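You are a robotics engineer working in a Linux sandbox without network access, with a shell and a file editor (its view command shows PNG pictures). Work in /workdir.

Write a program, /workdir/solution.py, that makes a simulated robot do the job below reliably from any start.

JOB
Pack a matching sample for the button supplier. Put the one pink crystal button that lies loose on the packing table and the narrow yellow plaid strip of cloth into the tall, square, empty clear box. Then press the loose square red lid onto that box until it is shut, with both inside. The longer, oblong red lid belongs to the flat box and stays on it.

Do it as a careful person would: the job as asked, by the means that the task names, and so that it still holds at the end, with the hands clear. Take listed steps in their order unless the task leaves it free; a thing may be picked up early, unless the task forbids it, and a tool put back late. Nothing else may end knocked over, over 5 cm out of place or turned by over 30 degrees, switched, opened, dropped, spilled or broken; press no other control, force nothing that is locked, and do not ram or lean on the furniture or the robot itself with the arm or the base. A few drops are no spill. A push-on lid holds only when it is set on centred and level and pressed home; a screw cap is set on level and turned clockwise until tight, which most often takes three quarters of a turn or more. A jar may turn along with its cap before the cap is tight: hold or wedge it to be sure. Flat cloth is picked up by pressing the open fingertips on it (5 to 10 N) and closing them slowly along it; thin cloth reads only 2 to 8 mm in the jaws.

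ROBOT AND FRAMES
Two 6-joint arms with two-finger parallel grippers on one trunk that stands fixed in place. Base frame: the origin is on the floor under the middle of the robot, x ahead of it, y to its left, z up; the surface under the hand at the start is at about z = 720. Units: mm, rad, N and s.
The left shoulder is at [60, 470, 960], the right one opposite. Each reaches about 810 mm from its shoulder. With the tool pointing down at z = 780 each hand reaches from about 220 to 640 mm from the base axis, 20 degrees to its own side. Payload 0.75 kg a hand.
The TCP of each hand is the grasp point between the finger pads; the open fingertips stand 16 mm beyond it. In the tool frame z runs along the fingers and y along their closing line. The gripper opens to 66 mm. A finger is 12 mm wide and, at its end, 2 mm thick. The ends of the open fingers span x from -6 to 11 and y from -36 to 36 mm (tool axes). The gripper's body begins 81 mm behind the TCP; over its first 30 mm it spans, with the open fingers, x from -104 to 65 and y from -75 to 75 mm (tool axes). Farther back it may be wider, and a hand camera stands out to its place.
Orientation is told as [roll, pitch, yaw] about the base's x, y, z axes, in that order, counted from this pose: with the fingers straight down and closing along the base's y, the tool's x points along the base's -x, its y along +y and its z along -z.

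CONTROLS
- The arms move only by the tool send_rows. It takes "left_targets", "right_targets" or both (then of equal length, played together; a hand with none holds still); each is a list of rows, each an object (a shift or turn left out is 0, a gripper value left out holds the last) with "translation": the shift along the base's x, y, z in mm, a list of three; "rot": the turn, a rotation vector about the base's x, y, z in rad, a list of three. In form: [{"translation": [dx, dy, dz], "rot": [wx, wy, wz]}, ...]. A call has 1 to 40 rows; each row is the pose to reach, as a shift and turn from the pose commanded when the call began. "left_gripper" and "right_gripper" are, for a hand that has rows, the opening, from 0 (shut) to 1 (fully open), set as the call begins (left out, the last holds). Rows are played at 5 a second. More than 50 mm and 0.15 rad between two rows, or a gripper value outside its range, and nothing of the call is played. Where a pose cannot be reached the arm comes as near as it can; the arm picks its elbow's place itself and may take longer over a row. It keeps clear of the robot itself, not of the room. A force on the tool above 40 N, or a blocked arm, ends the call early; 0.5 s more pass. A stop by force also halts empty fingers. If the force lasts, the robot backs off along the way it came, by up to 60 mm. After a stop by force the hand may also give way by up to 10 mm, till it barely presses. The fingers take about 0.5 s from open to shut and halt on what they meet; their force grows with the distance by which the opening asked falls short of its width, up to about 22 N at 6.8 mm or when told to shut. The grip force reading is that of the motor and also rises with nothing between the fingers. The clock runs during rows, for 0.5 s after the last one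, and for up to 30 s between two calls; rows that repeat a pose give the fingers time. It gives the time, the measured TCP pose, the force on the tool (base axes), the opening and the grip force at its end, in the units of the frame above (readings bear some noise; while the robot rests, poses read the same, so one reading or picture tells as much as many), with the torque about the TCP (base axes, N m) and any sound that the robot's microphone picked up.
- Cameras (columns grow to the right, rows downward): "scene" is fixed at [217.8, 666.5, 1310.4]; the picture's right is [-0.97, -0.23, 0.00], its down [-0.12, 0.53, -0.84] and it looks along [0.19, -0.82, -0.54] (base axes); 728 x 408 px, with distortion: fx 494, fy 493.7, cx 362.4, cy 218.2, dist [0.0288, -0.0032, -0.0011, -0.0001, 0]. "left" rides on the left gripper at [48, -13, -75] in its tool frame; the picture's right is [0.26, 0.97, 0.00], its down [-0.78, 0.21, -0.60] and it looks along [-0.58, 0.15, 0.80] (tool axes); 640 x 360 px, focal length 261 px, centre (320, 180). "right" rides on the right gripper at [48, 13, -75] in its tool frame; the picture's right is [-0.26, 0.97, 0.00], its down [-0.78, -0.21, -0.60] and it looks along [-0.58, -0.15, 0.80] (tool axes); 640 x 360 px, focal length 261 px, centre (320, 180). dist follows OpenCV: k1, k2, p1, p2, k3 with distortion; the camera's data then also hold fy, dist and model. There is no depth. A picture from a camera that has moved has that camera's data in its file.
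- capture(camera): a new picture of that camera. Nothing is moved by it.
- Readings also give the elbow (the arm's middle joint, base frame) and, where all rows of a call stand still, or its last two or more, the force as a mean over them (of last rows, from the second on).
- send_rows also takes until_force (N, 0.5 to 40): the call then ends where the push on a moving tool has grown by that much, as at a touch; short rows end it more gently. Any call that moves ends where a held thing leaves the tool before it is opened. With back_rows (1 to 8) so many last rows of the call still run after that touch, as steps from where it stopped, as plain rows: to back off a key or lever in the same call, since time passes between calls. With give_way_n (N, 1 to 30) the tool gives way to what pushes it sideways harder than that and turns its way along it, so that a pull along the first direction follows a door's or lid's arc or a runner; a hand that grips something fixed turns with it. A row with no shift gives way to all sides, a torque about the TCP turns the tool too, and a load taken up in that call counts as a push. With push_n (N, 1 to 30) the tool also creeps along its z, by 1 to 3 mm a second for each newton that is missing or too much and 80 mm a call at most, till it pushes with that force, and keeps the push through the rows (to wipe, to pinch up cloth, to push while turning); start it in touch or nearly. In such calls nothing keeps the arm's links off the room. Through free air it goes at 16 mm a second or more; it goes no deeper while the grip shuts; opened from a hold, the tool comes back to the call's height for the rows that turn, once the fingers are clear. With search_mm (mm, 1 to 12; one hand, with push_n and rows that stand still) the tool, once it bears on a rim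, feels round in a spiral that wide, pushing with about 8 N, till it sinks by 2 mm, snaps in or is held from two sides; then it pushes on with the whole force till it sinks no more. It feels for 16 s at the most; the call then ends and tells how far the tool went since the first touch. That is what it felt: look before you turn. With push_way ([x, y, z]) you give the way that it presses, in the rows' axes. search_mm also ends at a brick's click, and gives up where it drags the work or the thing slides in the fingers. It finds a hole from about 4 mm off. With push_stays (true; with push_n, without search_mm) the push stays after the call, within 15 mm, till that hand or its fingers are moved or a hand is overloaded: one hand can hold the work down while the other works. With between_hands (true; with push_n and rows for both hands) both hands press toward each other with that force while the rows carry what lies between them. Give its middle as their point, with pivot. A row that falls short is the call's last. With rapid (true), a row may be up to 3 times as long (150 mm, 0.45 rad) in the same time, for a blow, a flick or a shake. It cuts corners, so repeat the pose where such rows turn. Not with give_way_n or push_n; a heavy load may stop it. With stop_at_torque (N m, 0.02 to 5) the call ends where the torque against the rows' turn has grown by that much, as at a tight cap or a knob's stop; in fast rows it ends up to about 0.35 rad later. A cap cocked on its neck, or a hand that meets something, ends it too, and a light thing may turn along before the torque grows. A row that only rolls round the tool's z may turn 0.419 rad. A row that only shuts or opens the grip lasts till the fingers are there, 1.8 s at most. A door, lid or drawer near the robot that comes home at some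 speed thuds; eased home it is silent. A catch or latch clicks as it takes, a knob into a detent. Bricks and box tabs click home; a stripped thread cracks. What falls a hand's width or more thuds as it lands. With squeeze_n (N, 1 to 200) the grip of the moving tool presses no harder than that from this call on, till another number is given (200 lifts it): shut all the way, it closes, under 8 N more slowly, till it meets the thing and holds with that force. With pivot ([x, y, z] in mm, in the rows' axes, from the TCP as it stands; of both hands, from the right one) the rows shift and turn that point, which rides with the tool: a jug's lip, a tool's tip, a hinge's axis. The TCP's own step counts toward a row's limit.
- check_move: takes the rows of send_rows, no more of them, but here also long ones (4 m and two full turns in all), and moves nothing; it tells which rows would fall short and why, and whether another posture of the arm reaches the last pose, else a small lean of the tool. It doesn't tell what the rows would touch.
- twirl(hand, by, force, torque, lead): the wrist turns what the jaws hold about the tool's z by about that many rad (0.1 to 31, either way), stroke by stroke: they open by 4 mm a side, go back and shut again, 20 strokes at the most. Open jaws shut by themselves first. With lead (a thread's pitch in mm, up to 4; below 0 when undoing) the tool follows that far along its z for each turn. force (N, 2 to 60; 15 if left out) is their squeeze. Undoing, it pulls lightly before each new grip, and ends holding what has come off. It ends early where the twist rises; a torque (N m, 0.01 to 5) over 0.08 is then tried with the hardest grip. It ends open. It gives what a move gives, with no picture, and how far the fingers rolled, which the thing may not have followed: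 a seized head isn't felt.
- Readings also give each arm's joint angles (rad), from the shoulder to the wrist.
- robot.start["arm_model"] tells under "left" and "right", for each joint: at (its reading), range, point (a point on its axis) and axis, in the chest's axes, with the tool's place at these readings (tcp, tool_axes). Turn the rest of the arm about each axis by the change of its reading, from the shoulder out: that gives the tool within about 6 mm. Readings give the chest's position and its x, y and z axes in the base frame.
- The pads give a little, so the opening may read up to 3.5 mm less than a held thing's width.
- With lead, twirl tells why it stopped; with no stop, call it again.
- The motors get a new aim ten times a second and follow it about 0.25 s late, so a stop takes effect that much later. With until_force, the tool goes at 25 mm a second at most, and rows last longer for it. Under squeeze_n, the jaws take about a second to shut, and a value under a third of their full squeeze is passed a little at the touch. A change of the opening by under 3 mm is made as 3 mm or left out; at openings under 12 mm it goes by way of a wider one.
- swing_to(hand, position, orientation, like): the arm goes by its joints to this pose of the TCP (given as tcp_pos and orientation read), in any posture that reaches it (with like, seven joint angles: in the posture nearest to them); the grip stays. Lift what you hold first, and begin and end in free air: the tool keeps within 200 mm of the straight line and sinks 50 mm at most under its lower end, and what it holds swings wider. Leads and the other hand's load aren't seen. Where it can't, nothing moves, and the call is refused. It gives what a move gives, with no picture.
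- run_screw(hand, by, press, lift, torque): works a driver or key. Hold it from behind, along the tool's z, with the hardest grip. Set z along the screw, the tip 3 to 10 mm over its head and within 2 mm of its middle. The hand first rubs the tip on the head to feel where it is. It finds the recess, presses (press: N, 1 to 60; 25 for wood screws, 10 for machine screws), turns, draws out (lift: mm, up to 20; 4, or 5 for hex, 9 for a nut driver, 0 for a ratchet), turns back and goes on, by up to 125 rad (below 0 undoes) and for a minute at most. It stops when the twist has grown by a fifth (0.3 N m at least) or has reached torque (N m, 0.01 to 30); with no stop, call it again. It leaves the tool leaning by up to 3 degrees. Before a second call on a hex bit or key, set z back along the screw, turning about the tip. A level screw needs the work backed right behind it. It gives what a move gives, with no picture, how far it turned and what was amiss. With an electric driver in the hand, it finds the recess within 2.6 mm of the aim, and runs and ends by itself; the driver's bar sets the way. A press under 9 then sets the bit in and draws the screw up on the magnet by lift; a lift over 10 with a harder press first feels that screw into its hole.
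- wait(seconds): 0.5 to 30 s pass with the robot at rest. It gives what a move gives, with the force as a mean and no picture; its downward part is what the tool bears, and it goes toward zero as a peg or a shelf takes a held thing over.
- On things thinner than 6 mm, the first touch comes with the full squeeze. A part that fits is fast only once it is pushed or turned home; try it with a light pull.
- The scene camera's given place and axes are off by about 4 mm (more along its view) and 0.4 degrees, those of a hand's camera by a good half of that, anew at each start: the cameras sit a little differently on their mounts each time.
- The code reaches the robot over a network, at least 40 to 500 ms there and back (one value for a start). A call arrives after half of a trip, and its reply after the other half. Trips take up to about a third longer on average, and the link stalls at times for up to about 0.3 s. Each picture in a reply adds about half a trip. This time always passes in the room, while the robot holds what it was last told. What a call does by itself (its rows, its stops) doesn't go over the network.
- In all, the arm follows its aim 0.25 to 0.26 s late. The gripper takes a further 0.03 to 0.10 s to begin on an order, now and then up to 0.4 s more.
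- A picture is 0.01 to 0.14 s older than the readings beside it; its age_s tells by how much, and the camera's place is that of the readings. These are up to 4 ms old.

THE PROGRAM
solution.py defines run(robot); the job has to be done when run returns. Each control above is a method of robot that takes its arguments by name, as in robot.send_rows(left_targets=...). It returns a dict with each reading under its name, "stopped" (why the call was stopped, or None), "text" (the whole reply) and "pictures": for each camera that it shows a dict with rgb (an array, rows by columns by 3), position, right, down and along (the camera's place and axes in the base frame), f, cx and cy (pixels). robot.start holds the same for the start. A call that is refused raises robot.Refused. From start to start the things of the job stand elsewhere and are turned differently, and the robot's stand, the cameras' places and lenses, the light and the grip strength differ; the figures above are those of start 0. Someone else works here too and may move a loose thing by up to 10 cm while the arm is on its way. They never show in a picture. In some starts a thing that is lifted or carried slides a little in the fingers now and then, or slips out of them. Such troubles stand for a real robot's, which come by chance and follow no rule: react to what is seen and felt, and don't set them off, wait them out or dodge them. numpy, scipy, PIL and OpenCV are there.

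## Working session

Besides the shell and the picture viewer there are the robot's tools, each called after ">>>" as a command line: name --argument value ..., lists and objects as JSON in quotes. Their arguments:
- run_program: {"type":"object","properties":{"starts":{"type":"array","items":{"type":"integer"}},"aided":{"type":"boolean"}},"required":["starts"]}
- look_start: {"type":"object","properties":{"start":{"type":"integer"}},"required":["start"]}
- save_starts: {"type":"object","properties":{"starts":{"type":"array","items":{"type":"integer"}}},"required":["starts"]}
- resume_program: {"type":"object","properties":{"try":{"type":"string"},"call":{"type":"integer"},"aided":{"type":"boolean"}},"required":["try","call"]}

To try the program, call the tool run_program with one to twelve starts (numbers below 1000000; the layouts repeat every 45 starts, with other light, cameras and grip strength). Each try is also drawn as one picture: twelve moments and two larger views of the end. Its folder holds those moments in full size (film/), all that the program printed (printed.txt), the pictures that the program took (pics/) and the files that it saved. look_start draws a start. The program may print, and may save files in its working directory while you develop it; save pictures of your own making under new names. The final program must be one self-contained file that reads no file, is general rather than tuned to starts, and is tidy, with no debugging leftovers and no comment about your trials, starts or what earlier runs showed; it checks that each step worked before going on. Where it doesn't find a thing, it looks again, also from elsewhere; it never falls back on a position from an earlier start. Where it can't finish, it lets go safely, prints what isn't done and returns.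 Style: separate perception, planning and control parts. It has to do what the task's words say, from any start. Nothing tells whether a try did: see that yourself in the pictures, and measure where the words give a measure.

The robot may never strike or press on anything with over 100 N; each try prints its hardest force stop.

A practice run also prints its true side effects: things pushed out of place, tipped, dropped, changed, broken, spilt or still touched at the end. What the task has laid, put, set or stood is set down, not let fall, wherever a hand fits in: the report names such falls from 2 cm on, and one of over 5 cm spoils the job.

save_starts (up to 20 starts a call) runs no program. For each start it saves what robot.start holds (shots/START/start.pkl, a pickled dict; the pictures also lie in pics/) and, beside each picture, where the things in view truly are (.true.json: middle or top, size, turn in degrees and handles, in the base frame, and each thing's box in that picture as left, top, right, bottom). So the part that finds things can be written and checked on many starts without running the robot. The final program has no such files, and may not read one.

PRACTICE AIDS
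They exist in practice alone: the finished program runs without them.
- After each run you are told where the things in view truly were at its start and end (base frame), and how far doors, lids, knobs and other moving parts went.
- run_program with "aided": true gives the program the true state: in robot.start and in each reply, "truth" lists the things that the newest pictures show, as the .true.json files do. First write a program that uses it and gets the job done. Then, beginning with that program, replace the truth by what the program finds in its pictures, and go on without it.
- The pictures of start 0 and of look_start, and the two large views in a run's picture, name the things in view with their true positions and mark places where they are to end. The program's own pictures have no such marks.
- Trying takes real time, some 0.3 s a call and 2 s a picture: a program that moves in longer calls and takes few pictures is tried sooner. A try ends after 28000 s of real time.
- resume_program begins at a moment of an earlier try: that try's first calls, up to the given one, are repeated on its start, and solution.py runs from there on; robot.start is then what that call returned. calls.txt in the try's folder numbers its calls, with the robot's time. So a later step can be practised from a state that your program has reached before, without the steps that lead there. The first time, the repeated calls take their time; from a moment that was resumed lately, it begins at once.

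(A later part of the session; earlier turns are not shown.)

```bash
cd /workdir; export OMP_NUM_THREADS=1 OPENBLAS_NUM_THREADS=1; (timeout 560 python3 dry.py 0 23 9 > /tmp/d0.txt 2>&1 & timeout 560 python3 dry.py 23 45 9 > /tmp/d1.txt 2>&1; wait); cat /tmp/d0.txt /tmp/d1.txt | cut -c1-220
```

```text
0.0 - box [517.  62.] y139 btn [258. 178.] strip [470. 246.] obl [ 490. -120.] |     ^^^^^^^^^^^
AttributeError: 'Dry' object has no attribute 'width'
 | slides 0 sets 0 [] []
0.2 button box [517.  62.] y139 btn [253. 243.] strip [470. 246.] obl [ 490. -120.] |     ^^^^^^^^^^^
AttributeError: 'Dry' object has no attribute 'width'
 | slides 0 sets 0 [] []
0.3 strip box [517.  62.] y139 btn [258. 178.] strip [523. 278.] obl [ 490. -120.] |     ^^^^^^^^^^^
AttributeError: 'Dry' object has no attribute 'width'
 | slides 0 sets 0 [] []
0.4 box box [588.  36.] y139 btn [258. 178.] strip [470. 246.] obl [ 490. -120.] |     ^^^^^^^^^^^
AttributeError: 'Dry' object has no attribute 'width'
 | slides 0 sets 0 [] []
0.5 box box [453.  56.] y139 btn [258. 178.] strip [470. 246.] obl [ 490. -120.] |     ^^^^^^^^^^^
AttributeError: 'Dry' object has no attribute 'width'
 | slides 0 sets 0 [] []
0.6 button box [517.  62.] y139 btn [211. 228.] strip [470. 246.] obl [ 490. -120.] |     ^^^^^^^^^^^
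AttributeError: 'Dry' object has no attribute 'width'
 | slides 0 sets 0 [] []
0.7 strip box [517.  62.] y139 btn [258. 178.] strip [403. 179.] obl [ 490. -120.] |     ^^^^^^^^^^^
AttributeError: 'Dry' object has no attribute 'width'
 | slides 0 sets 0 [] []
0.8 box box [565.  11.] y139 btn [258. 178.] strip [470. 246.] obl [ 490. -120.] |     ^^^^^^^^^^^
AttributeError: 'Dry' object has no attribute 'width'
 | slides 0 sets 0 [] []
1.1 box box [504.  66.] y141 btn [213. 145.] strip [420. 296.] obl [440. -70.] |     ^^^^^^^^^^^
AttributeError: 'Dry' object has no attribute 'width'
 | slides 0 sets 0 [] []
2.0 - box [521.  65.] y4 btn [335.  68.] strip [420. 246.] obl [ 440. -120.] |     ^^^^^^^^^^^
AttributeError: 'Dry' object has no attribute 'width'
 | slides 0 sets 0 [] []
2.1 box box [598.  61.] y4 btn [335.  68.] strip [420. 246.] obl [ 440. -120.] |     ^^^^^^^^^^^
AttributeError: 'Dry' object has no attribute 'width'
 | slides 0 sets 0 [] []
2.2 button box [521.  65.] y4 btn [294. 127.] strip [420. 246.] obl [ 440. -120.] |     ^^^^^^^^^^^
AttributeError: 'Dry' object has no attribute 'width'
 | slides 0 sets 0 [] []
2.3 strip box [521.  65.] y4 btn [335.  68.] strip [433. 180.] obl [ 440. -120.] |     ^^^^^^^^^^^
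AttributeError: 'Dry' object has no attribute 'width'
 | slides 0 sets 0 [] []
2.4 box box [433.  44.] y4 btn [335.  68.] strip [420. 246.] obl [ 440. -120.] |     ^^^^^^^^^^^
AttributeError: 'Dry' object has no attribute 'width'
 | slides 0 sets 0 [] []
2.5 box box [572.  32.] y4 btn [335.  68.] strip [420. 246.] obl [ 440. -120.] |     ^^^^^^^^^^^
AttributeError: 'Dry' object has no attribute 'width'
 | slides 0 sets 0 [] []
2.6 button box [521.  65.] y4 btn [380.  15.] strip [420. 246.] obl [ 440. -120.] |     ^^^^^^^^^^^
AttributeError: 'Dry' object has no attribute 'width'
 | slides 0 sets 0 [] []
2.7 strip box [521.  65.] y4 btn [335.  68.] strip [408. 320.] obl [ 440. -120.] |     ^^^^^^^^^^^
AttributeError: 'Dry' object has no attribute 'width'
 | slides 0 sets 0 [] []
2.8 box box [602.  41.] y4 btn [335.  68.] strip [420. 246.] obl [ 440. -120.] |     ^^^^^^^^^^^
AttributeError: 'Dry' object has no attribute 'width'
 | slides 0 sets 0 [] []
3.0 - box [366. -21.] y67 btn [449. 107.] strip [420. 196.] obl [ 440. -170.] |     ^^^^^^^^^^^
AttributeError: 'Dry' object has no attribute 'width'
 | slides 0 sets 0 [] []
3.2 button box [366. -21.] y67 btn [454.  22.] strip [420. 196.] obl [ 440. -170.] |     ^^^^^^^^^^^
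AttributeError: 'Dry' object has no attribute 'width'
 | slides 0 sets 0 [] []
3.3 strip box [366. -21.] y67 btn [449. 107.] strip [436. 265.] obl [ 440. -170.] |     ^^^^^^^^^^^
AttributeError: 'Dry' object has no attribute 'width'
 | slides 0 sets 0 [] []
3.4 box box [278. -57.] y67 btn [449. 107.] strip [420. 196.] obl [ 440. -170.] |     ^^^^^^^^^^^
AttributeError: 'Dry' object has no attribute 'width'
 | slides 0 sets 0 [] []
3.6 button box [366. -21.] y67 btn [510. 130.] strip [420. 196.] obl [ 440. -170.] |     ^^^^^^^^^^^
AttributeError: 'Dry' object has no attribute 'width'
 | slides 0 sets 0 [] []
3.7 strip box [366. -21.] y67 btn [449. 107.] strip [364. 134.] obl [ 440. -170.] |     ^^^^^^^^^^^
AttributeError: 'Dry' object has no attribute 'width'
 | slides 0 sets 0 [] []
4.0 - box [524. 120.] y-178 btn [377. 161.] strip [420. 246.] obl [ 440. -120.] |     ^^^^^^^^^^^
AttributeError: 'Dry' object has no attribute 'width'
 | slides 0 sets 0 [] []
4.1 box box [500.  55.] y-178 btn [377. 161.] strip [420. 246.] obl [ 440. -120.] |     ^^^^^^^^^^^
AttributeError: 'Dry' object has no attribute 'width'
 | slides 0 sets 0 [] []
4.2 button box [524. 120.] y-178 btn [368. 254.] strip [420. 246.] obl [ 440. -120.] |     ^^^^^^^^^^^
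AttributeError: 'Dry' object has no attribute 'width'
 | slides 0 sets 0 [] []
4.3 strip box [524. 120.] y-178 btn [377. 161.] strip [463. 333.] obl [ 440. -120.] |     ^^^^^^^^^^^
AttributeError: 'Dry' object has no attribute 'width'
 | slides 0 sets 0 [] []
4.4 box box [569.  55.] y-178 btn [377. 161.] strip [420. 246.] obl [ 440. -120.] |     ^^^^^^^^^^^
AttributeError: 'Dry' object has no attribute 'width'
 | slides 0 sets 0 [] []
4.5 box box [570.  81.] y-178 btn [377. 161.] strip [420. 246.] obl [ 440. -120.] |     ^^^^^^^^^^^
AttributeError: 'Dry' object has no attribute 'width'
 | slides 0 sets 0 [] []
4.6 button box [524. 120.] y-178 btn [425. 185.] strip [420. 246.] obl [ 440. -120.] |     ^^^^^^^^^^^
AttributeError: 'Dry' object has no attribute 'width'
 | slides 0 sets 0 [] []
4.7 strip box [524. 120.] y-178 btn [377. 161.] strip [454. 299.] obl [ 440. -120.] |     ^^^^^^^^^^^
AttributeError: 'Dry' object has no attribute 'width'
 | slides 0 sets 0 [] []
4.8 box box [475.  85.] y-178 btn [377. 161.] strip [420. 246.] obl [ 440. -120.] |     ^^^^^^^^^^^
AttributeError: 'Dry' object has no attribute 'width'
 | slides 0 sets 0 [] []
5.0 - box [580.  79.] y154 btn [473. 184.] strip [470. 296.] obl [490. -70.] |     ^^^^^^^^^^^
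AttributeError: 'Dry' object has no attribute 'width'
 | slides 0 sets 0 [] []
5.1 box box [630. 149.] y154 btn [473. 184.] strip [470. 296.] obl [490. -70.] |     ^^^^^^^^^^^
AttributeError: 'Dry' object has no attribute 'width'
 | slides 0 sets 0 [] []
5.2 button box [580.  79.] y154 btn [517. 237.] strip [470. 296.] obl [490. -70.] |     ^^^^^^^^^^^
AttributeError: 'Dry' object has no attribute 'width'
 | slides 0 sets 0 [] []
5.3 strip box [580.  79.] y154 btn [473. 184.] strip [417. 329.] obl [490. -70.] |     ^^^^^^^^^^^
AttributeError: 'Dry' object has no attribute 'width'
 | slides 0 sets 0 [] []
5.4 box box [631.  83.] y154 btn [473. 184.] strip [470. 296.] obl [490. -70.] |     ^^^^^^^^^^^
AttributeError: 'Dry' object has no attribute 'width'
 | slides 0 sets 0 [] []
5.5 box box [639. 110.] y154 btn [473. 184.] strip [470. 296.] obl [490. -70.] |     ^^^^^^^^^^^
AttributeError: 'Dry' object has no attribute 'width'
 | slides 0 sets 0 [] []
5.6 button box [580.  79.] y154 btn [451. 250.] strip [470. 296.] obl [490. -70.] |     ^^^^^^^^^^^
AttributeError: 'Dry' object has no attribute 'width'
 | slides 0 sets 0 [] []
5.7 strip box [580.  79.] y154 btn [473. 184.] strip [463. 357.] obl [490. -70.] |     ^^^^^^^^^^^
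AttributeError: 'Dry' object has no attribute 'width'
 | slides 0 sets 0 [] []
5.8 box box [615.  29.] y154 btn [473. 184.] strip [470. 296.] obl [490. -70.] |     ^^^^^^^^^^^
AttributeError: 'Dry' object has no attribute 'width'
 | slides 0 sets 0 [] []
6.0 - box [527. -24.] y-157 btn [389. 148.] strip [420. 196.] obl [ 440. -170.] |     ^^^^^^^^^^^
AttributeError: 'Dry' object has no attribute 'width'
 | slides 0 sets 0 [] []
6.1 box box [585. -79.] y-157 btn [389. 148.] strip [420. 196.] obl [ 440. -170.] |     ^^^^^^^^^^^
AttributeError: 'Dry' object has no attribute 'width'
 | slides 0 sets 0 [] []
6.2 button box [527. -24.] y-157 btn [376. 242.] strip [420. 196.] obl [ 440. -170.] |     ^^^^^^^^^^^
AttributeError: 'Dry' object has no attribute 'width'
 | slides 0 sets 0 [] []
6.3 strip box [527. -24.] y-157 btn [389. 148.] strip [442. 261.] obl [ 440. -170.] |     ^^^^^^^^^^^
AttributeError: 'Dry' object has no attribute 'width'
 | slides 0 sets 0 [] []
6.4 box box [533.  26.] y-157 btn [389. 148.] strip [420. 196.] obl [ 440. -170.] |     ^^^^^^^^^^^
AttributeError: 'Dry' object has no attribute 'width'
 | slides 0 sets 0 [] []
6.5 box box [597.  34.] y-157 btn [389. 148.] strip [420. 196.] obl [ 440. -170.] |     ^^^^^^^^^^^
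AttributeError: 'Dry' object has no attribute 'width'
 | slides 0 sets 0 [] []
6.6 button box [527. -24.] y-157 btn [402.  62.] strip [420. 196.] obl [ 440. -170.] |     ^^^^^^^^^^^
AttributeError: 'Dry' object has no attribute 'width'
 | slides 0 sets 0 [] []
6.7 strip box [527. -24.] y-157 btn [389. 148.] strip [471. 192.] obl [ 440. -170.] |     ^^^^^^^^^^^
AttributeError: 'Dry' object has no attribute 'width'
 | slides 0 sets 0 [] []
6.8 box box [437. -32.] y-157 btn [389. 148.] strip [420. 196.] obl [ 440. -170.] |     ^^^^^^^^^^^
AttributeError: 'Dry' object has no attribute 'width'
 | slides 0 sets 0 [] []
7.0 - box [501.  70.] y-6 btn [397.  56.] strip [420. 196.] obl [ 440. -170.] |     ^^^^^^^^^^^
AttributeError: 'Dry' object has no attribute 'width'
 | slides 0 sets 0 [] []
7.1 box box [587.  24.] y-6 btn [397.  56.] strip [420. 196.] obl [ 440. -170.] |     ^^^^^^^^^^^
AttributeError: 'Dry' object has no attribute 'width'
 | slides 0 sets 0 [] []
7.2 button box [501.  70.] y-6 btn [316.  11.] strip [420. 196.] obl [ 440. -170.] |     ^^^^^^^^^^^
AttributeError: 'Dry' object has no attribute 'width'
 | slides 0 sets 0 [] []
7.3 strip box [501.  70.] y-6 btn [397.  56.] strip [334. 218.] obl [ 440. -170.] |     ^^^^^^^^^^^
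AttributeError: 'Dry' object has no attribute 'width'
 | slides 0 sets 0 [] []
7.4 box box [464. -13.] y-6 btn [397.  56.] strip [420. 196.] obl [ 440. -170.] |     ^^^^^^^^^^^
AttributeError: 'Dry' object has no attribute 'width'
 | slides 0 sets 0 [] []
7.5 box box [468.  23.] y-6 btn [397.  56.] strip [420. 196.] obl [ 440. -170.] |     ^^^^^^^^^^^
AttributeError: 'Dry' object has no attribute 'width'
 | slides 0 sets 0 [] []
7.6 button box [501.  70.] y-6 btn [328.  50.] strip [420. 196.] obl [ 440. -170.] |     ^^^^^^^^^^^
AttributeError: 'Dry' object has no attribute 'width'
 | slides 0 sets 0 [] []
7.7 strip box [501.  70.] y-6 btn [397.  56.] strip [367. 137.] obl [ 440. -170.] |     ^^^^^^^^^^^
AttributeError: 'Dry' object has no attribute 'width'
 | slides 0 sets 0 [] []
7.8 box box [548.  41.] y-6 btn [397.  56.] strip [420. 196.] obl [ 440. -170.] |     ^^^^^^^^^^^
AttributeError: 'Dry' object has no attribute 'width'
 | slides 0 sets 0 [] []
8.0 - box [572.  40.] y-56 btn [374. 159.] strip [420. 246.] obl [ 440. -120.] |     ^^^^^^^^^^^
AttributeError: 'Dry' object has no attribute 'width'
 | slides 0 sets 0 [] []
8.1 box box [629.  72.] y-56 btn [374. 159.] strip [420. 246.] obl [ 440. -120.] |     ^^^^^^^^^^^
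AttributeError: 'Dry' object has no attribute 'width'
 | slides 0 sets 0 [] []
8.2 button box [572.  40.] y-56 btn [444. 158.] strip [420. 246.] obl [ 440. -120.] |     ^^^^^^^^^^^
AttributeError: 'Dry' object has no attribute 'width'
 | slides 0 sets 0 [] []
8.3 strip box [572.  40.] y-56 btn [374. 159.] strip [348. 225.] obl [ 440. -120.] |     ^^^^^^^^^^^
AttributeError: 'Dry' object has no attribute 'width'
 | slides 0 sets 0 [] []
8.4 box box [619. -30.] y-56 btn [374. 159.] strip [420. 246.] obl [ 440. -120.] |     ^^^^^^^^^^^
AttributeError: 'Dry' object has no attribute 'width'
 | slides 0 sets 0 [] []
8.5 box box [627.  45.] y-56 btn [374. 159.] strip [420. 246.] obl [ 440. -120.] |     ^^^^^^^^^^^
AttributeError: 'Dry' object has no attribute 'width'
 | slides 0 sets 0 [] []
8.6 button box [572.  40.] y-56 btn [317. 175.] strip [420. 246.] obl [ 440. -120.] |     ^^^^^^^^^^^
AttributeError: 'Dry' object has no attribute 'width'
 | slides 0 sets 0 [] []
8.7 strip box [572.  40.] y-56 btn [374. 159.] strip [391. 158.] obl [ 440. -120.] |     ^^^^^^^^^^^
AttributeError: 'Dry' object has no attribute 'width'
 | slides 0 sets 0 [] []
8.8 box box [511.  69.] y-56 btn [374. 159.] strip [420. 246.] obl [ 440. -120.] |     ^^^^^^^^^^^
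AttributeError: 'Dry' object has no attribute 'width'
 | slides 0 sets 0 [] []
11.0 - box [596. -19.] y78 btn [302.  30.] strip [470. 196.] obl [ 490. -170.] |     ^^^^^^^^^^^
AttributeError: 'Dry' object has no attribute 'width'
 | slides 0 sets 0 [] []
11.1 box box [637. -54.] y78 btn [302.  30.] strip [470. 196.] obl [ 490. -170.] |     ^^^^^^^^^^^
AttributeError: 'Dry' object has no attribute 'width'
 | slides 0 sets 0 [] []
11.2 button box [596. -19.] y78 btn [251.  16.] strip [470. 196.] obl [ 490. -170.] |     ^^^^^^^^^^^
AttributeError: 'Dry' object has no attribute 'width'
 | slides 0 sets 0 [] []
11.3 strip box [596. -19.] y78 btn [302.  30.] strip [482. 282.] obl [ 490. -170.] |     ^^^^^^^^^^^
AttributeError: 'Dry' object has no attribute 'width'
 | slides 0 sets 0 [] []
11.4 box box [544. -16.] y78 btn [302.  30.] strip [470. 196.] obl [ 490. -170.] |     ^^^^^^^^^^^
AttributeError: 'Dry' object has no attribute 'width'
 | slides 0 sets 0 [] []
11.5 box box [526.  -9.] y78 btn [302.  30.] strip [470. 196.] obl [ 490. -170.] |     ^^^^^^^^^^^
AttributeError: 'Dry' object has no attribute 'width'
 | slides 0 sets 0 [] []
11.6 button box [596. -19.] y78 btn [322. -63.] strip [470. 196.] obl [ 490. -170.] | the box; the lid is not shut; the box could not be brought into reach. | slides 0 sets 0 [] []
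11.7 strip box [596. -19.] y78 btn [302.  30.] strip [462. 121.] obl [ 490. -170.] |     ^^^^^^^^^^^
AttributeError: 'Dry' object has no attribute 'width'
 | slides 0 sets 0 [] []
11.8 box box [523.  15.] y78 btn [302.  30.] strip [470. 196.] obl [ 490. -170.] |     ^^^^^^^^^^^
AttributeError: 'Dry' object has no attribute 'width'
 | slides 0 sets 0 [] []
12.0 - box [476.  68.] y127 btn [230. 176.] strip [470. 246.] obl [ 490. -120.] |     ^^^^^^^^^^^
AttributeError: 'Dry' object has no attribute 'width'
 | slides 0 sets 0 [] []
12.2 button box [476.  68.] y127 btn [294. 195.] strip [470. 246.] obl [ 490. -120.] |     ^^^^^^^^^^^
AttributeError: 'Dry' object has no attribute 'width'
 | slides 0 sets 0 [] []
12.3 strip box [476.  68.] y127 btn [230. 176.] strip [545. 276.] obl [ 490. -120.] |     ^^^^^^^^^^^
AttributeError: 'Dry' object has no attribute 'width'
 | slides 0 sets 0 [] []
12.4 box box [453.  15.] y127 btn [230. 176.] strip [470. 246.] obl [ 490. -120.] |     ^^^^^^^^^^^
AttributeError: 'Dry' object has no attribute 'width'
 | slides 0 sets 0 [] []
12.5 box box [495.  15.] y127 btn [230. 176.] strip [470. 246.] obl [ 490. -120.] |     ^^^^^^^^^^^
AttributeError: 'Dry' object has no attribute 'width'
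 | slides 0 sets 0 [] []
12.6 button box [476.  68.] y127 btn [272. 260.] strip [470. 246.] obl [ 490. -120.] |     ^^^^^^^^^^^
AttributeError: 'Dry' object has no attribute 'width'
 | slides 0 sets 0 [] []
< truncated lines 251-603 >
...^^^^^^
AttributeError: 'Dry' object has no attribute 'width'
 | slides 0 sets 0 [] []
32.8 box box [442.  12.] y72 btn [391. 126.] strip [470. 246.] obl [ 490. -120.] |     ^^^^^^^^^^^
AttributeError: 'Dry' object has no attribute 'width'
 | slides 0 sets 0 [] []
33.0 - box [531.  50.] y71 btn [390.  89.] strip [470. 246.] obl [ 490. -120.] | the box; the lid is not shut; the box could not be brought into reach. | slides 0 sets 0 [] []
33.1 box box [480.  76.] y71 btn [390.  89.] strip [470. 246.] obl [ 490. -120.] |     ^^^^^^^^^^^
AttributeError: 'Dry' object has no attribute 'width'
 | slides 0 sets 0 [] []
33.2 button box [531.  50.] y71 btn [375. 153.] strip [470. 246.] obl [ 490. -120.] |     ^^^^^^^^^^^
AttributeError: 'Dry' object has no attribute 'width'
 | slides 0 sets 0 [] []
33.3 strip box [531.  50.] y71 btn [390.  89.] strip [463. 166.] obl [ 490. -120.] |     ^^^^^^^^^^^
AttributeError: 'Dry' object has no attribute 'width'
 | slides 0 sets 0 [] []
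33.4 box box [592.  64.] y71 btn [390.  89.] strip [470. 246.] obl [ 490. -120.] | the box; the lid is not shut; the box could not be brought into reach. | slides 1 sets 0 [] []
33.5 box box [576.  96.] y71 btn [390.  89.] strip [470. 246.] obl [ 490. -120.] | the box; the lid is not shut; the box could not be brought into reach. | slides 1 sets 0 [] []
33.6 button box [531.  50.] y71 btn [388. 175.] strip [470. 246.] obl [ 490. -120.] |     ^^^^^^^^^^^
AttributeError: 'Dry' object has no attribute 'width'
 | slides 0 sets 0 [] []
33.7 strip box [531.  50.] y71 btn [390.  89.] strip [412. 254.] obl [ 490. -120.] |     ^^^^^^^^^^^
AttributeError: 'Dry' object has no attribute 'width'
 | slides 0 sets 0 [] []
33.8 box box [580.  74.] y71 btn [390.  89.] strip [470. 246.] obl [ 490. -120.] | the box; the lid is not shut; the box could not be brought into reach. | slides 1 sets 0 [] []
35.0 - box [510.  86.] y69 btn [483. 193.] strip [470. 296.] obl [490. -70.] |     ^^^^^^^^^^^
AttributeError: 'Dry' object has no attribute 'width'
 | slides 0 sets 0 [] []
35.1 box box [571. 154.] y69 btn [483. 193.] strip [470. 296.] obl [490. -70.] |     ^^^^^^^^^^^
AttributeError: 'Dry' object has no attribute 'width'
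 | slides 0 sets 0 [] []
35.2 button box [510.  86.] y69 btn [578. 220.] strip [470. 296.] obl [490. -70.] |     ^^^^^^^^^^^
AttributeError: 'Dry' object has no attribute 'width'
 | slides 0 sets 0 [] []
35.3 strip box [510.  86.] y69 btn [483. 193.] strip [542. 341.] obl [490. -70.] |     ^^^^^^^^^^^
AttributeError: 'Dry' object has no attribute 'width'
 | slides 0 sets 0 [] []
35.5 box box [571. 140.] y69 btn [483. 193.] strip [470. 296.] obl [490. -70.] |     ^^^^^^^^^^^
AttributeError: 'Dry' object has no attribute 'width'
 | slides 0 sets 0 [] []
35.6 button box [510.  86.] y69 btn [440. 262.] strip [470. 296.] obl [490. -70.] |     ^^^^^^^^^^^
AttributeError: 'Dry' object has no attribute 'width'
 | slides 0 sets 0 [] []
35.7 strip box [510.  86.] y69 btn [483. 193.] strip [430. 208.] obl [490. -70.] |     ^^^^^^^^^^^
AttributeError: 'Dry' object has no attribute 'width'
 | slides 0 sets 0 [] []
35.8 box box [599. 108.] y69 btn [483. 193.] strip [470. 296.] obl [490. -70.] |     ^^^^^^^^^^^
AttributeError: 'Dry' object has no attribute 'width'
 | slides 0 sets 0 [] []
36.0 - box [524.  92.] y-68 btn [208. 107.] strip [420. 246.] obl [ 440. -120.] |     ^^^^^^^^^^^
AttributeError: 'Dry' object has no attribute 'width'
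 | slides 0 sets 0 [] []
36.1 box box [586.  72.] y-68 btn [208. 107.] strip [420. 246.] obl [ 440. -120.] |     ^^^^^^^^^^^
AttributeError: 'Dry' object has no attribute 'width'
 | slides 0 sets 0 [] []
36.2 button box [524.  92.] y-68 btn [236. 185.] strip [420. 246.] obl [ 440. -120.] |     ^^^^^^^^^^^
AttributeError: 'Dry' object has no attribute 'width'
 | slides 0 sets 0 [] []
36.3 strip box [524.  92.] y-68 btn [208. 107.] strip [365. 207.] obl [ 440. -120.] |     ^^^^^^^^^^^
AttributeError: 'Dry' object has no attribute 'width'
 | slides 0 sets 0 [] []
36.4 box box [492.  52.] y-68 btn [208. 107.] strip [420. 246.] obl [ 440. -120.] |     ^^^^^^^^^^^
AttributeError: 'Dry' object has no attribute 'width'
 | slides 0 sets 0 [] []
36.5 box box [534.   7.] y-68 btn [208. 107.] strip [420. 246.] obl [ 440. -120.] |     ^^^^^^^^^^^
AttributeError: 'Dry' object has no attribute 'width'
 | slides 0 sets 0 [] []
36.6 button box [524.  92.] y-68 btn [267. 178.] strip [420. 246.] obl [ 440. -120.] |     ^^^^^^^^^^^
AttributeError: 'Dry' object has no attribute 'width'
 | slides 0 sets 0 [] []
36.7 strip box [524.  92.] y-68 btn [208. 107.] strip [459. 191.] obl [ 440. -120.] |     ^^^^^^^^^^^
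AttributeError: 'Dry' object has no attribute 'width'
 | slides 0 sets 0 [] []
36.8 box box [503.  40.] y-68 btn [208. 107.] strip [420. 246.] obl [ 440. -120.] |     ^^^^^^^^^^^
AttributeError: 'Dry' object has no attribute 'width'
 | slides 0 sets 0 [] []
37.0 - box [569.  83.] y-120 btn [507. 239.] strip [470. 246.] obl [ 490. -120.] |     ^^^^^^^^^^^
AttributeError: 'Dry' object has no attribute 'width'
 | slides 0 sets 0 [] []
37.1 box box [569.  83.] y-120 btn [507. 239.] strip [470. 246.] obl [ 490. -120.] |     ^^^^^^^^^^^
AttributeError: 'Dry' object has no attribute 'width'
 | slides 0 sets 0 [] []
37.2 button box [569.  83.] y-120 btn [561. 310.] strip [470. 246.] obl [ 490. -120.] |     ^^^^^^^^^^^
AttributeError: 'Dry' object has no attribute 'width'
 | slides 0 sets 0 [] []
37.3 strip box [569.  83.] y-120 btn [507. 239.] strip [454. 332.] obl [ 490. -120.] |     ^^^^^^^^^^^
AttributeError: 'Dry' object has no attribute 'width'
 | slides 0 sets 0 [] []
37.4 box box [569.  83.] y-120 btn [507. 239.] strip [470. 246.] obl [ 490. -120.] |     ^^^^^^^^^^^
AttributeError: 'Dry' object has no attribute 'width'
 | slides 0 sets 0 [] []
37.5 box box [569.  83.] y-120 btn [507. 239.] strip [470. 246.] obl [ 490. -120.] |     ^^^^^^^^^^^
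AttributeError: 'Dry' object has no attribute 'width'
 | slides 0 sets 0 [] []
37.6 button box [569.  83.] y-120 btn [479. 292.] strip [470. 246.] obl [ 490. -120.] |     ^^^^^^^^^^^
AttributeError: 'Dry' object has no attribute 'width'
 | slides 0 sets 0 [] []
37.7 strip box [569.  83.] y-120 btn [507. 239.] strip [456. 174.] obl [ 490. -120.] |     ^^^^^^^^^^^
AttributeError: 'Dry' object has no attribute 'width'
 | slides 0 sets 0 [] []
37.8 box box [569.  83.] y-120 btn [507. 239.] strip [470. 246.] obl [ 490. -120.] |     ^^^^^^^^^^^
AttributeError: 'Dry' object has no attribute 'width'
 | slides 0 sets 0 [] []
38.0 - box [365. -38.] y-85 btn [362. 101.] strip [420. 196.] obl [ 440. -170.] |     ^^^^^^^^^^^
AttributeError: 'Dry' object has no attribute 'width'
 | slides 0 sets 0 [] []
38.1 box box [453. -42.] y-85 btn [362. 101.] strip [420. 196.] obl [ 440. -170.] |     ^^^^^^^^^^^
AttributeError: 'Dry' object has no attribute 'width'
 | slides 0 sets 0 [] []
38.2 button box [365. -38.] y-85 btn [330. 193.] strip [420. 196.] obl [ 440. -170.] |     ^^^^^^^^^^^
AttributeError: 'Dry' object has no attribute 'width'
 | slides 0 sets 0 [] []
38.3 strip box [365. -38.] y-85 btn [362. 101.] strip [367. 269.] obl [ 440. -170.] |     ^^^^^^^^^^^
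AttributeError: 'Dry' object has no attribute 'width'
 | slides 0 sets 0 [] []
38.5 box box [414. -14.] y-85 btn [362. 101.] strip [420. 196.] obl [ 440. -170.] |     ^^^^^^^^^^^
AttributeError: 'Dry' object has no attribute 'width'
 | slides 0 sets 0 [] []
38.6 button box [365. -38.] y-85 btn [438. 118.] strip [420. 196.] obl [ 440. -170.] |     ^^^^^^^^^^^
AttributeError: 'Dry' object has no attribute 'width'
 | slides 0 sets 0 [] []
38.7 strip box [365. -38.] y-85 btn [362. 101.] strip [369. 242.] obl [ 440. -170.] |     ^^^^^^^^^^^
AttributeError: 'Dry' object has no attribute 'width'
 | slides 0 sets 0 [] []
38.8 box box [409.  22.] y-85 btn [362. 101.] strip [420. 196.] obl [ 440. -170.] |     ^^^^^^^^^^^
AttributeError: 'Dry' object has no attribute 'width'
 | slides 0 sets 0 [] []
39.1 box box [270. 130.] y150 btn [197. 226.] strip [420. 246.] obl [ 440. -120.] |     ^^^^^^^^^^^
AttributeError: 'Dry' object has no attribute 'width'
 | slides 0 sets 0 [] []
39.4 box box [278. 159.] y150 btn [197. 226.] strip [420. 246.] obl [ 440. -120.] |     ^^^^^^^^^^^
AttributeError: 'Dry' object has no attribute 'width'
 | slides 0 sets 0 [] []
39.5 box box [330. 172.] y150 btn [197. 226.] strip [420. 246.] obl [ 440. -120.] |     ^^^^^^^^^^^
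AttributeError: 'Dry' object has no attribute 'width'
 | slides 0 sets 0 [] []
39.6 button box [320. 100.] y150 btn [239. 174.] strip [420. 246.] obl [ 440. -120.] |     ^^^^^^^^^^^
AttributeError: 'Dry' object has no attribute 'width'
 | slides 0 sets 0 [] []
40.0 - box [518.  89.] y-82 btn [405.  64.] strip [470. 246.] obl [ 490. -120.] | the box; the lid is not shut; the box could not be brought into reach. | slides 0 sets 0 [] []
40.1 box box [589. 121.] y-82 btn [405.  64.] strip [470. 246.] obl [ 490. -120.] | the box; the lid is not shut; the box could not be brought into reach. | slides 1 sets 0 [] []
40.2 button box [518.  89.] y-82 btn [330.  16.] strip [470. 246.] obl [ 490. -120.] |     ^^^^^^^^^^^
AttributeError: 'Dry' object has no attribute 'width'
 | slides 0 sets 0 [] []
40.3 strip box [518.  89.] y-82 btn [405.  64.] strip [518. 282.] obl [ 490. -120.] |     ^^^^^^^^^^^
AttributeError: 'Dry' object has no attribute 'width'
 | slides 0 sets 0 [] []
40.4 box box [546.   8.] y-82 btn [405.  64.] strip [470. 246.] obl [ 490. -120.] | the box; the lid is not shut; the box could not be brought into reach. | slides 1 sets 0 [] []
40.5 box box [577.  60.] y-82 btn [405.  64.] strip [470. 246.] obl [ 490. -120.] | the box; the lid is not shut; the box could not be brought into reach. | slides 1 sets 0 [] []
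40.6 button box [518.  89.] y-82 btn [324.  88.] strip [470. 246.] obl [ 490. -120.] |     ^^^^^^^^^^^
AttributeError: 'Dry' object has no attribute 'width'
 | slides 0 sets 0 [] []
40.7 strip box [518.  89.] y-82 btn [405.  64.] strip [386. 280.] obl [ 490. -120.] |     ^^^^^^^^^^^
AttributeError: 'Dry' object has no attribute 'width'
 | slides 0 sets 0 [] []
40.8 box box [514.  34.] y-82 btn [405.  64.] strip [470. 246.] obl [ 490. -120.] | the box; the lid is not shut; the box could not be brought into reach. | slides 1 sets 0 [] []
41.0 - box [598.  68.] y101 btn [369. 242.] strip [470. 246.] obl [ 490. -120.] |     ^^^^^^^^^^^
AttributeError: 'Dry' object has no attribute 'width'
 | slides 0 sets 0 [] []
41.1 box box [518.  68.] y101 btn [369. 242.] strip [470. 246.] obl [ 490. -120.] |     ^^^^^^^^^^^
AttributeError: 'Dry' object has no attribute 'width'
 | slides 0 sets 0 [] []
41.2 button box [598.  68.] y101 btn [310. 292.] strip [470. 246.] obl [ 490. -120.] |     ^^^^^^^^^^^
AttributeError: 'Dry' object has no attribute 'width'
 | slides 0 sets 0 [] []
41.3 strip box [598.  68.] y101 btn [369. 242.] strip [509. 194.] obl [ 490. -120.] |     ^^^^^^^^^^^
AttributeError: 'Dry' object has no attribute 'width'
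 | slides 0 sets 0 [] []
41.4 box box [613.  17.] y101 btn [369. 242.] strip [470. 246.] obl [ 490. -120.] |     ^^^^^^^^^^^
AttributeError: 'Dry' object has no attribute 'width'
 | slides 0 sets 0 [] []
41.5 box box [527.  59.] y101 btn [369. 242.] strip [470. 246.] obl [ 490. -120.] |     ^^^^^^^^^^^
AttributeError: 'Dry' object has no attribute 'width'
 | slides 0 sets 0 [] []
41.6 button box [598.  68.] y101 btn [392. 150.] strip [470. 246.] obl [ 490. -120.] |     ^^^^^^^^^^^
AttributeError: 'Dry' object has no attribute 'width'
 | slides 0 sets 0 [] []
41.7 strip box [598.  68.] y101 btn [369. 242.] strip [411. 287.] obl [ 490. -120.] |     ^^^^^^^^^^^
AttributeError: 'Dry' object has no attribute 'width'
 | slides 0 sets 0 [] []
41.8 box box [513.  67.] y101 btn [369. 242.] strip [470. 246.] obl [ 490. -120.] |     ^^^^^^^^^^^
AttributeError: 'Dry' object has no attribute 'width'
 | slides 0 sets 0 [] []
42.0 - box [411.  29.] y-16 btn [397. 164.] strip [470. 196.] obl [ 490. -170.] |     ^^^^^^^^^^^
AttributeError: 'Dry' object has no attribute 'width'
 | slides 0 sets 0 [] []
42.1 box box [469.  16.] y-16 btn [397. 164.] strip [470. 196.] obl [ 490. -170.] |     ^^^^^^^^^^^
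AttributeError: 'Dry' object has no attribute 'width'
 | slides 0 sets 0 [] []
42.2 button box [411.  29.] y-16 btn [422. 108.] strip [470. 196.] obl [ 490. -170.] |     ^^^^^^^^^^^
AttributeError: 'Dry' object has no attribute 'width'
 | slides 0 sets 0 [] []
42.3 strip box [411.  29.] y-16 btn [397. 164.] strip [441. 276.] obl [ 490. -170.] |     ^^^^^^^^^^^
AttributeError: 'Dry' object has no attribute 'width'
 | slides 0 sets 0 [] []
42.4 box box [479.  75.] y-16 btn [397. 164.] strip [470. 196.] obl [ 490. -170.] |     ^^^^^^^^^^^
AttributeError: 'Dry' object has no attribute 'width'
 | slides 0 sets 0 [] []
42.5 box box [366. -24.] y-16 btn [397. 164.] strip [470. 196.] obl [ 490. -170.] |     ^^^^^^^^^^^
AttributeError: 'Dry' object has no attribute 'width'
 | slides 0 sets 0 [] []
42.6 button box [411.  29.] y-16 btn [354.  99.] strip [470. 196.] obl [ 490. -170.] |     ^^^^^^^^^^^
AttributeError: 'Dry' object has no attribute 'width'
 | slides 0 sets 0 [] []
42.7 strip box [411.  29.] y-16 btn [397. 164.] strip [543. 196.] obl [ 490. -170.] |     ^^^^^^^^^^^
AttributeError: 'Dry' object has no attribute 'width'
 | slides 0 sets 0 [] []
43.0 - box [546.  66.] y-8 btn [284. 166.] strip [470. 246.] obl [ 490. -120.] |     ^^^^^^^^^^^
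AttributeError: 'Dry' object has no attribute 'width'
 | slides 0 sets 0 [] []
43.1 box box [633.  30.] y-8 btn [284. 166.] strip [470. 246.] obl [ 490. -120.] |     ^^^^^^^^^^^
AttributeError: 'Dry' object has no attribute 'width'
 | slides 0 sets 0 [] []
43.2 button box [546.  66.] y-8 btn [336. 208.] strip [470. 246.] obl [ 490. -120.] |     ^^^^^^^^^^^
AttributeError: 'Dry' object has no attribute 'width'
 | slides 0 sets 0 [] []
43.3 strip box [546.  66.] y-8 btn [284. 166.] strip [493. 295.] obl [ 490. -120.] |     ^^^^^^^^^^^
AttributeError: 'Dry' object has no attribute 'width'
 | slides 0 sets 0 [] []
43.4 box box [574. 115.] y-8 btn [284. 166.] strip [470. 246.] obl [ 490. -120.] |     ^^^^^^^^^^^
AttributeError: 'Dry' object has no attribute 'width'
 | slides 0 sets 0 [] []
43.5 box box [608.  14.] y-8 btn [284. 166.] strip [470. 246.] obl [ 490. -120.] |     ^^^^^^^^^^^
AttributeError: 'Dry' object has no attribute 'width'
 | slides 0 sets 0 [] []
43.6 button box [546.  66.] y-8 btn [355. 188.] strip [470. 246.] obl [ 490. -120.] |     ^^^^^^^^^^^
AttributeError: 'Dry' object has no attribute 'width'
 | slides 0 sets 0 [] []
43.7 strip box [546.  66.] y-8 btn [284. 166.] strip [513. 298.] obl [ 490. -120.] |     ^^^^^^^^^^^
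AttributeError: 'Dry' object has no attribute 'width'
 | slides 0 sets 0 [] []
43.8 box box [598. 114.] y-8 btn [284. 166.] strip [470. 246.] obl [ 490. -120.] |     ^^^^^^^^^^^
AttributeError: 'Dry' object has no attribute 'width'
 | slides 0 sets 0 [] []
good 38 of 189
```

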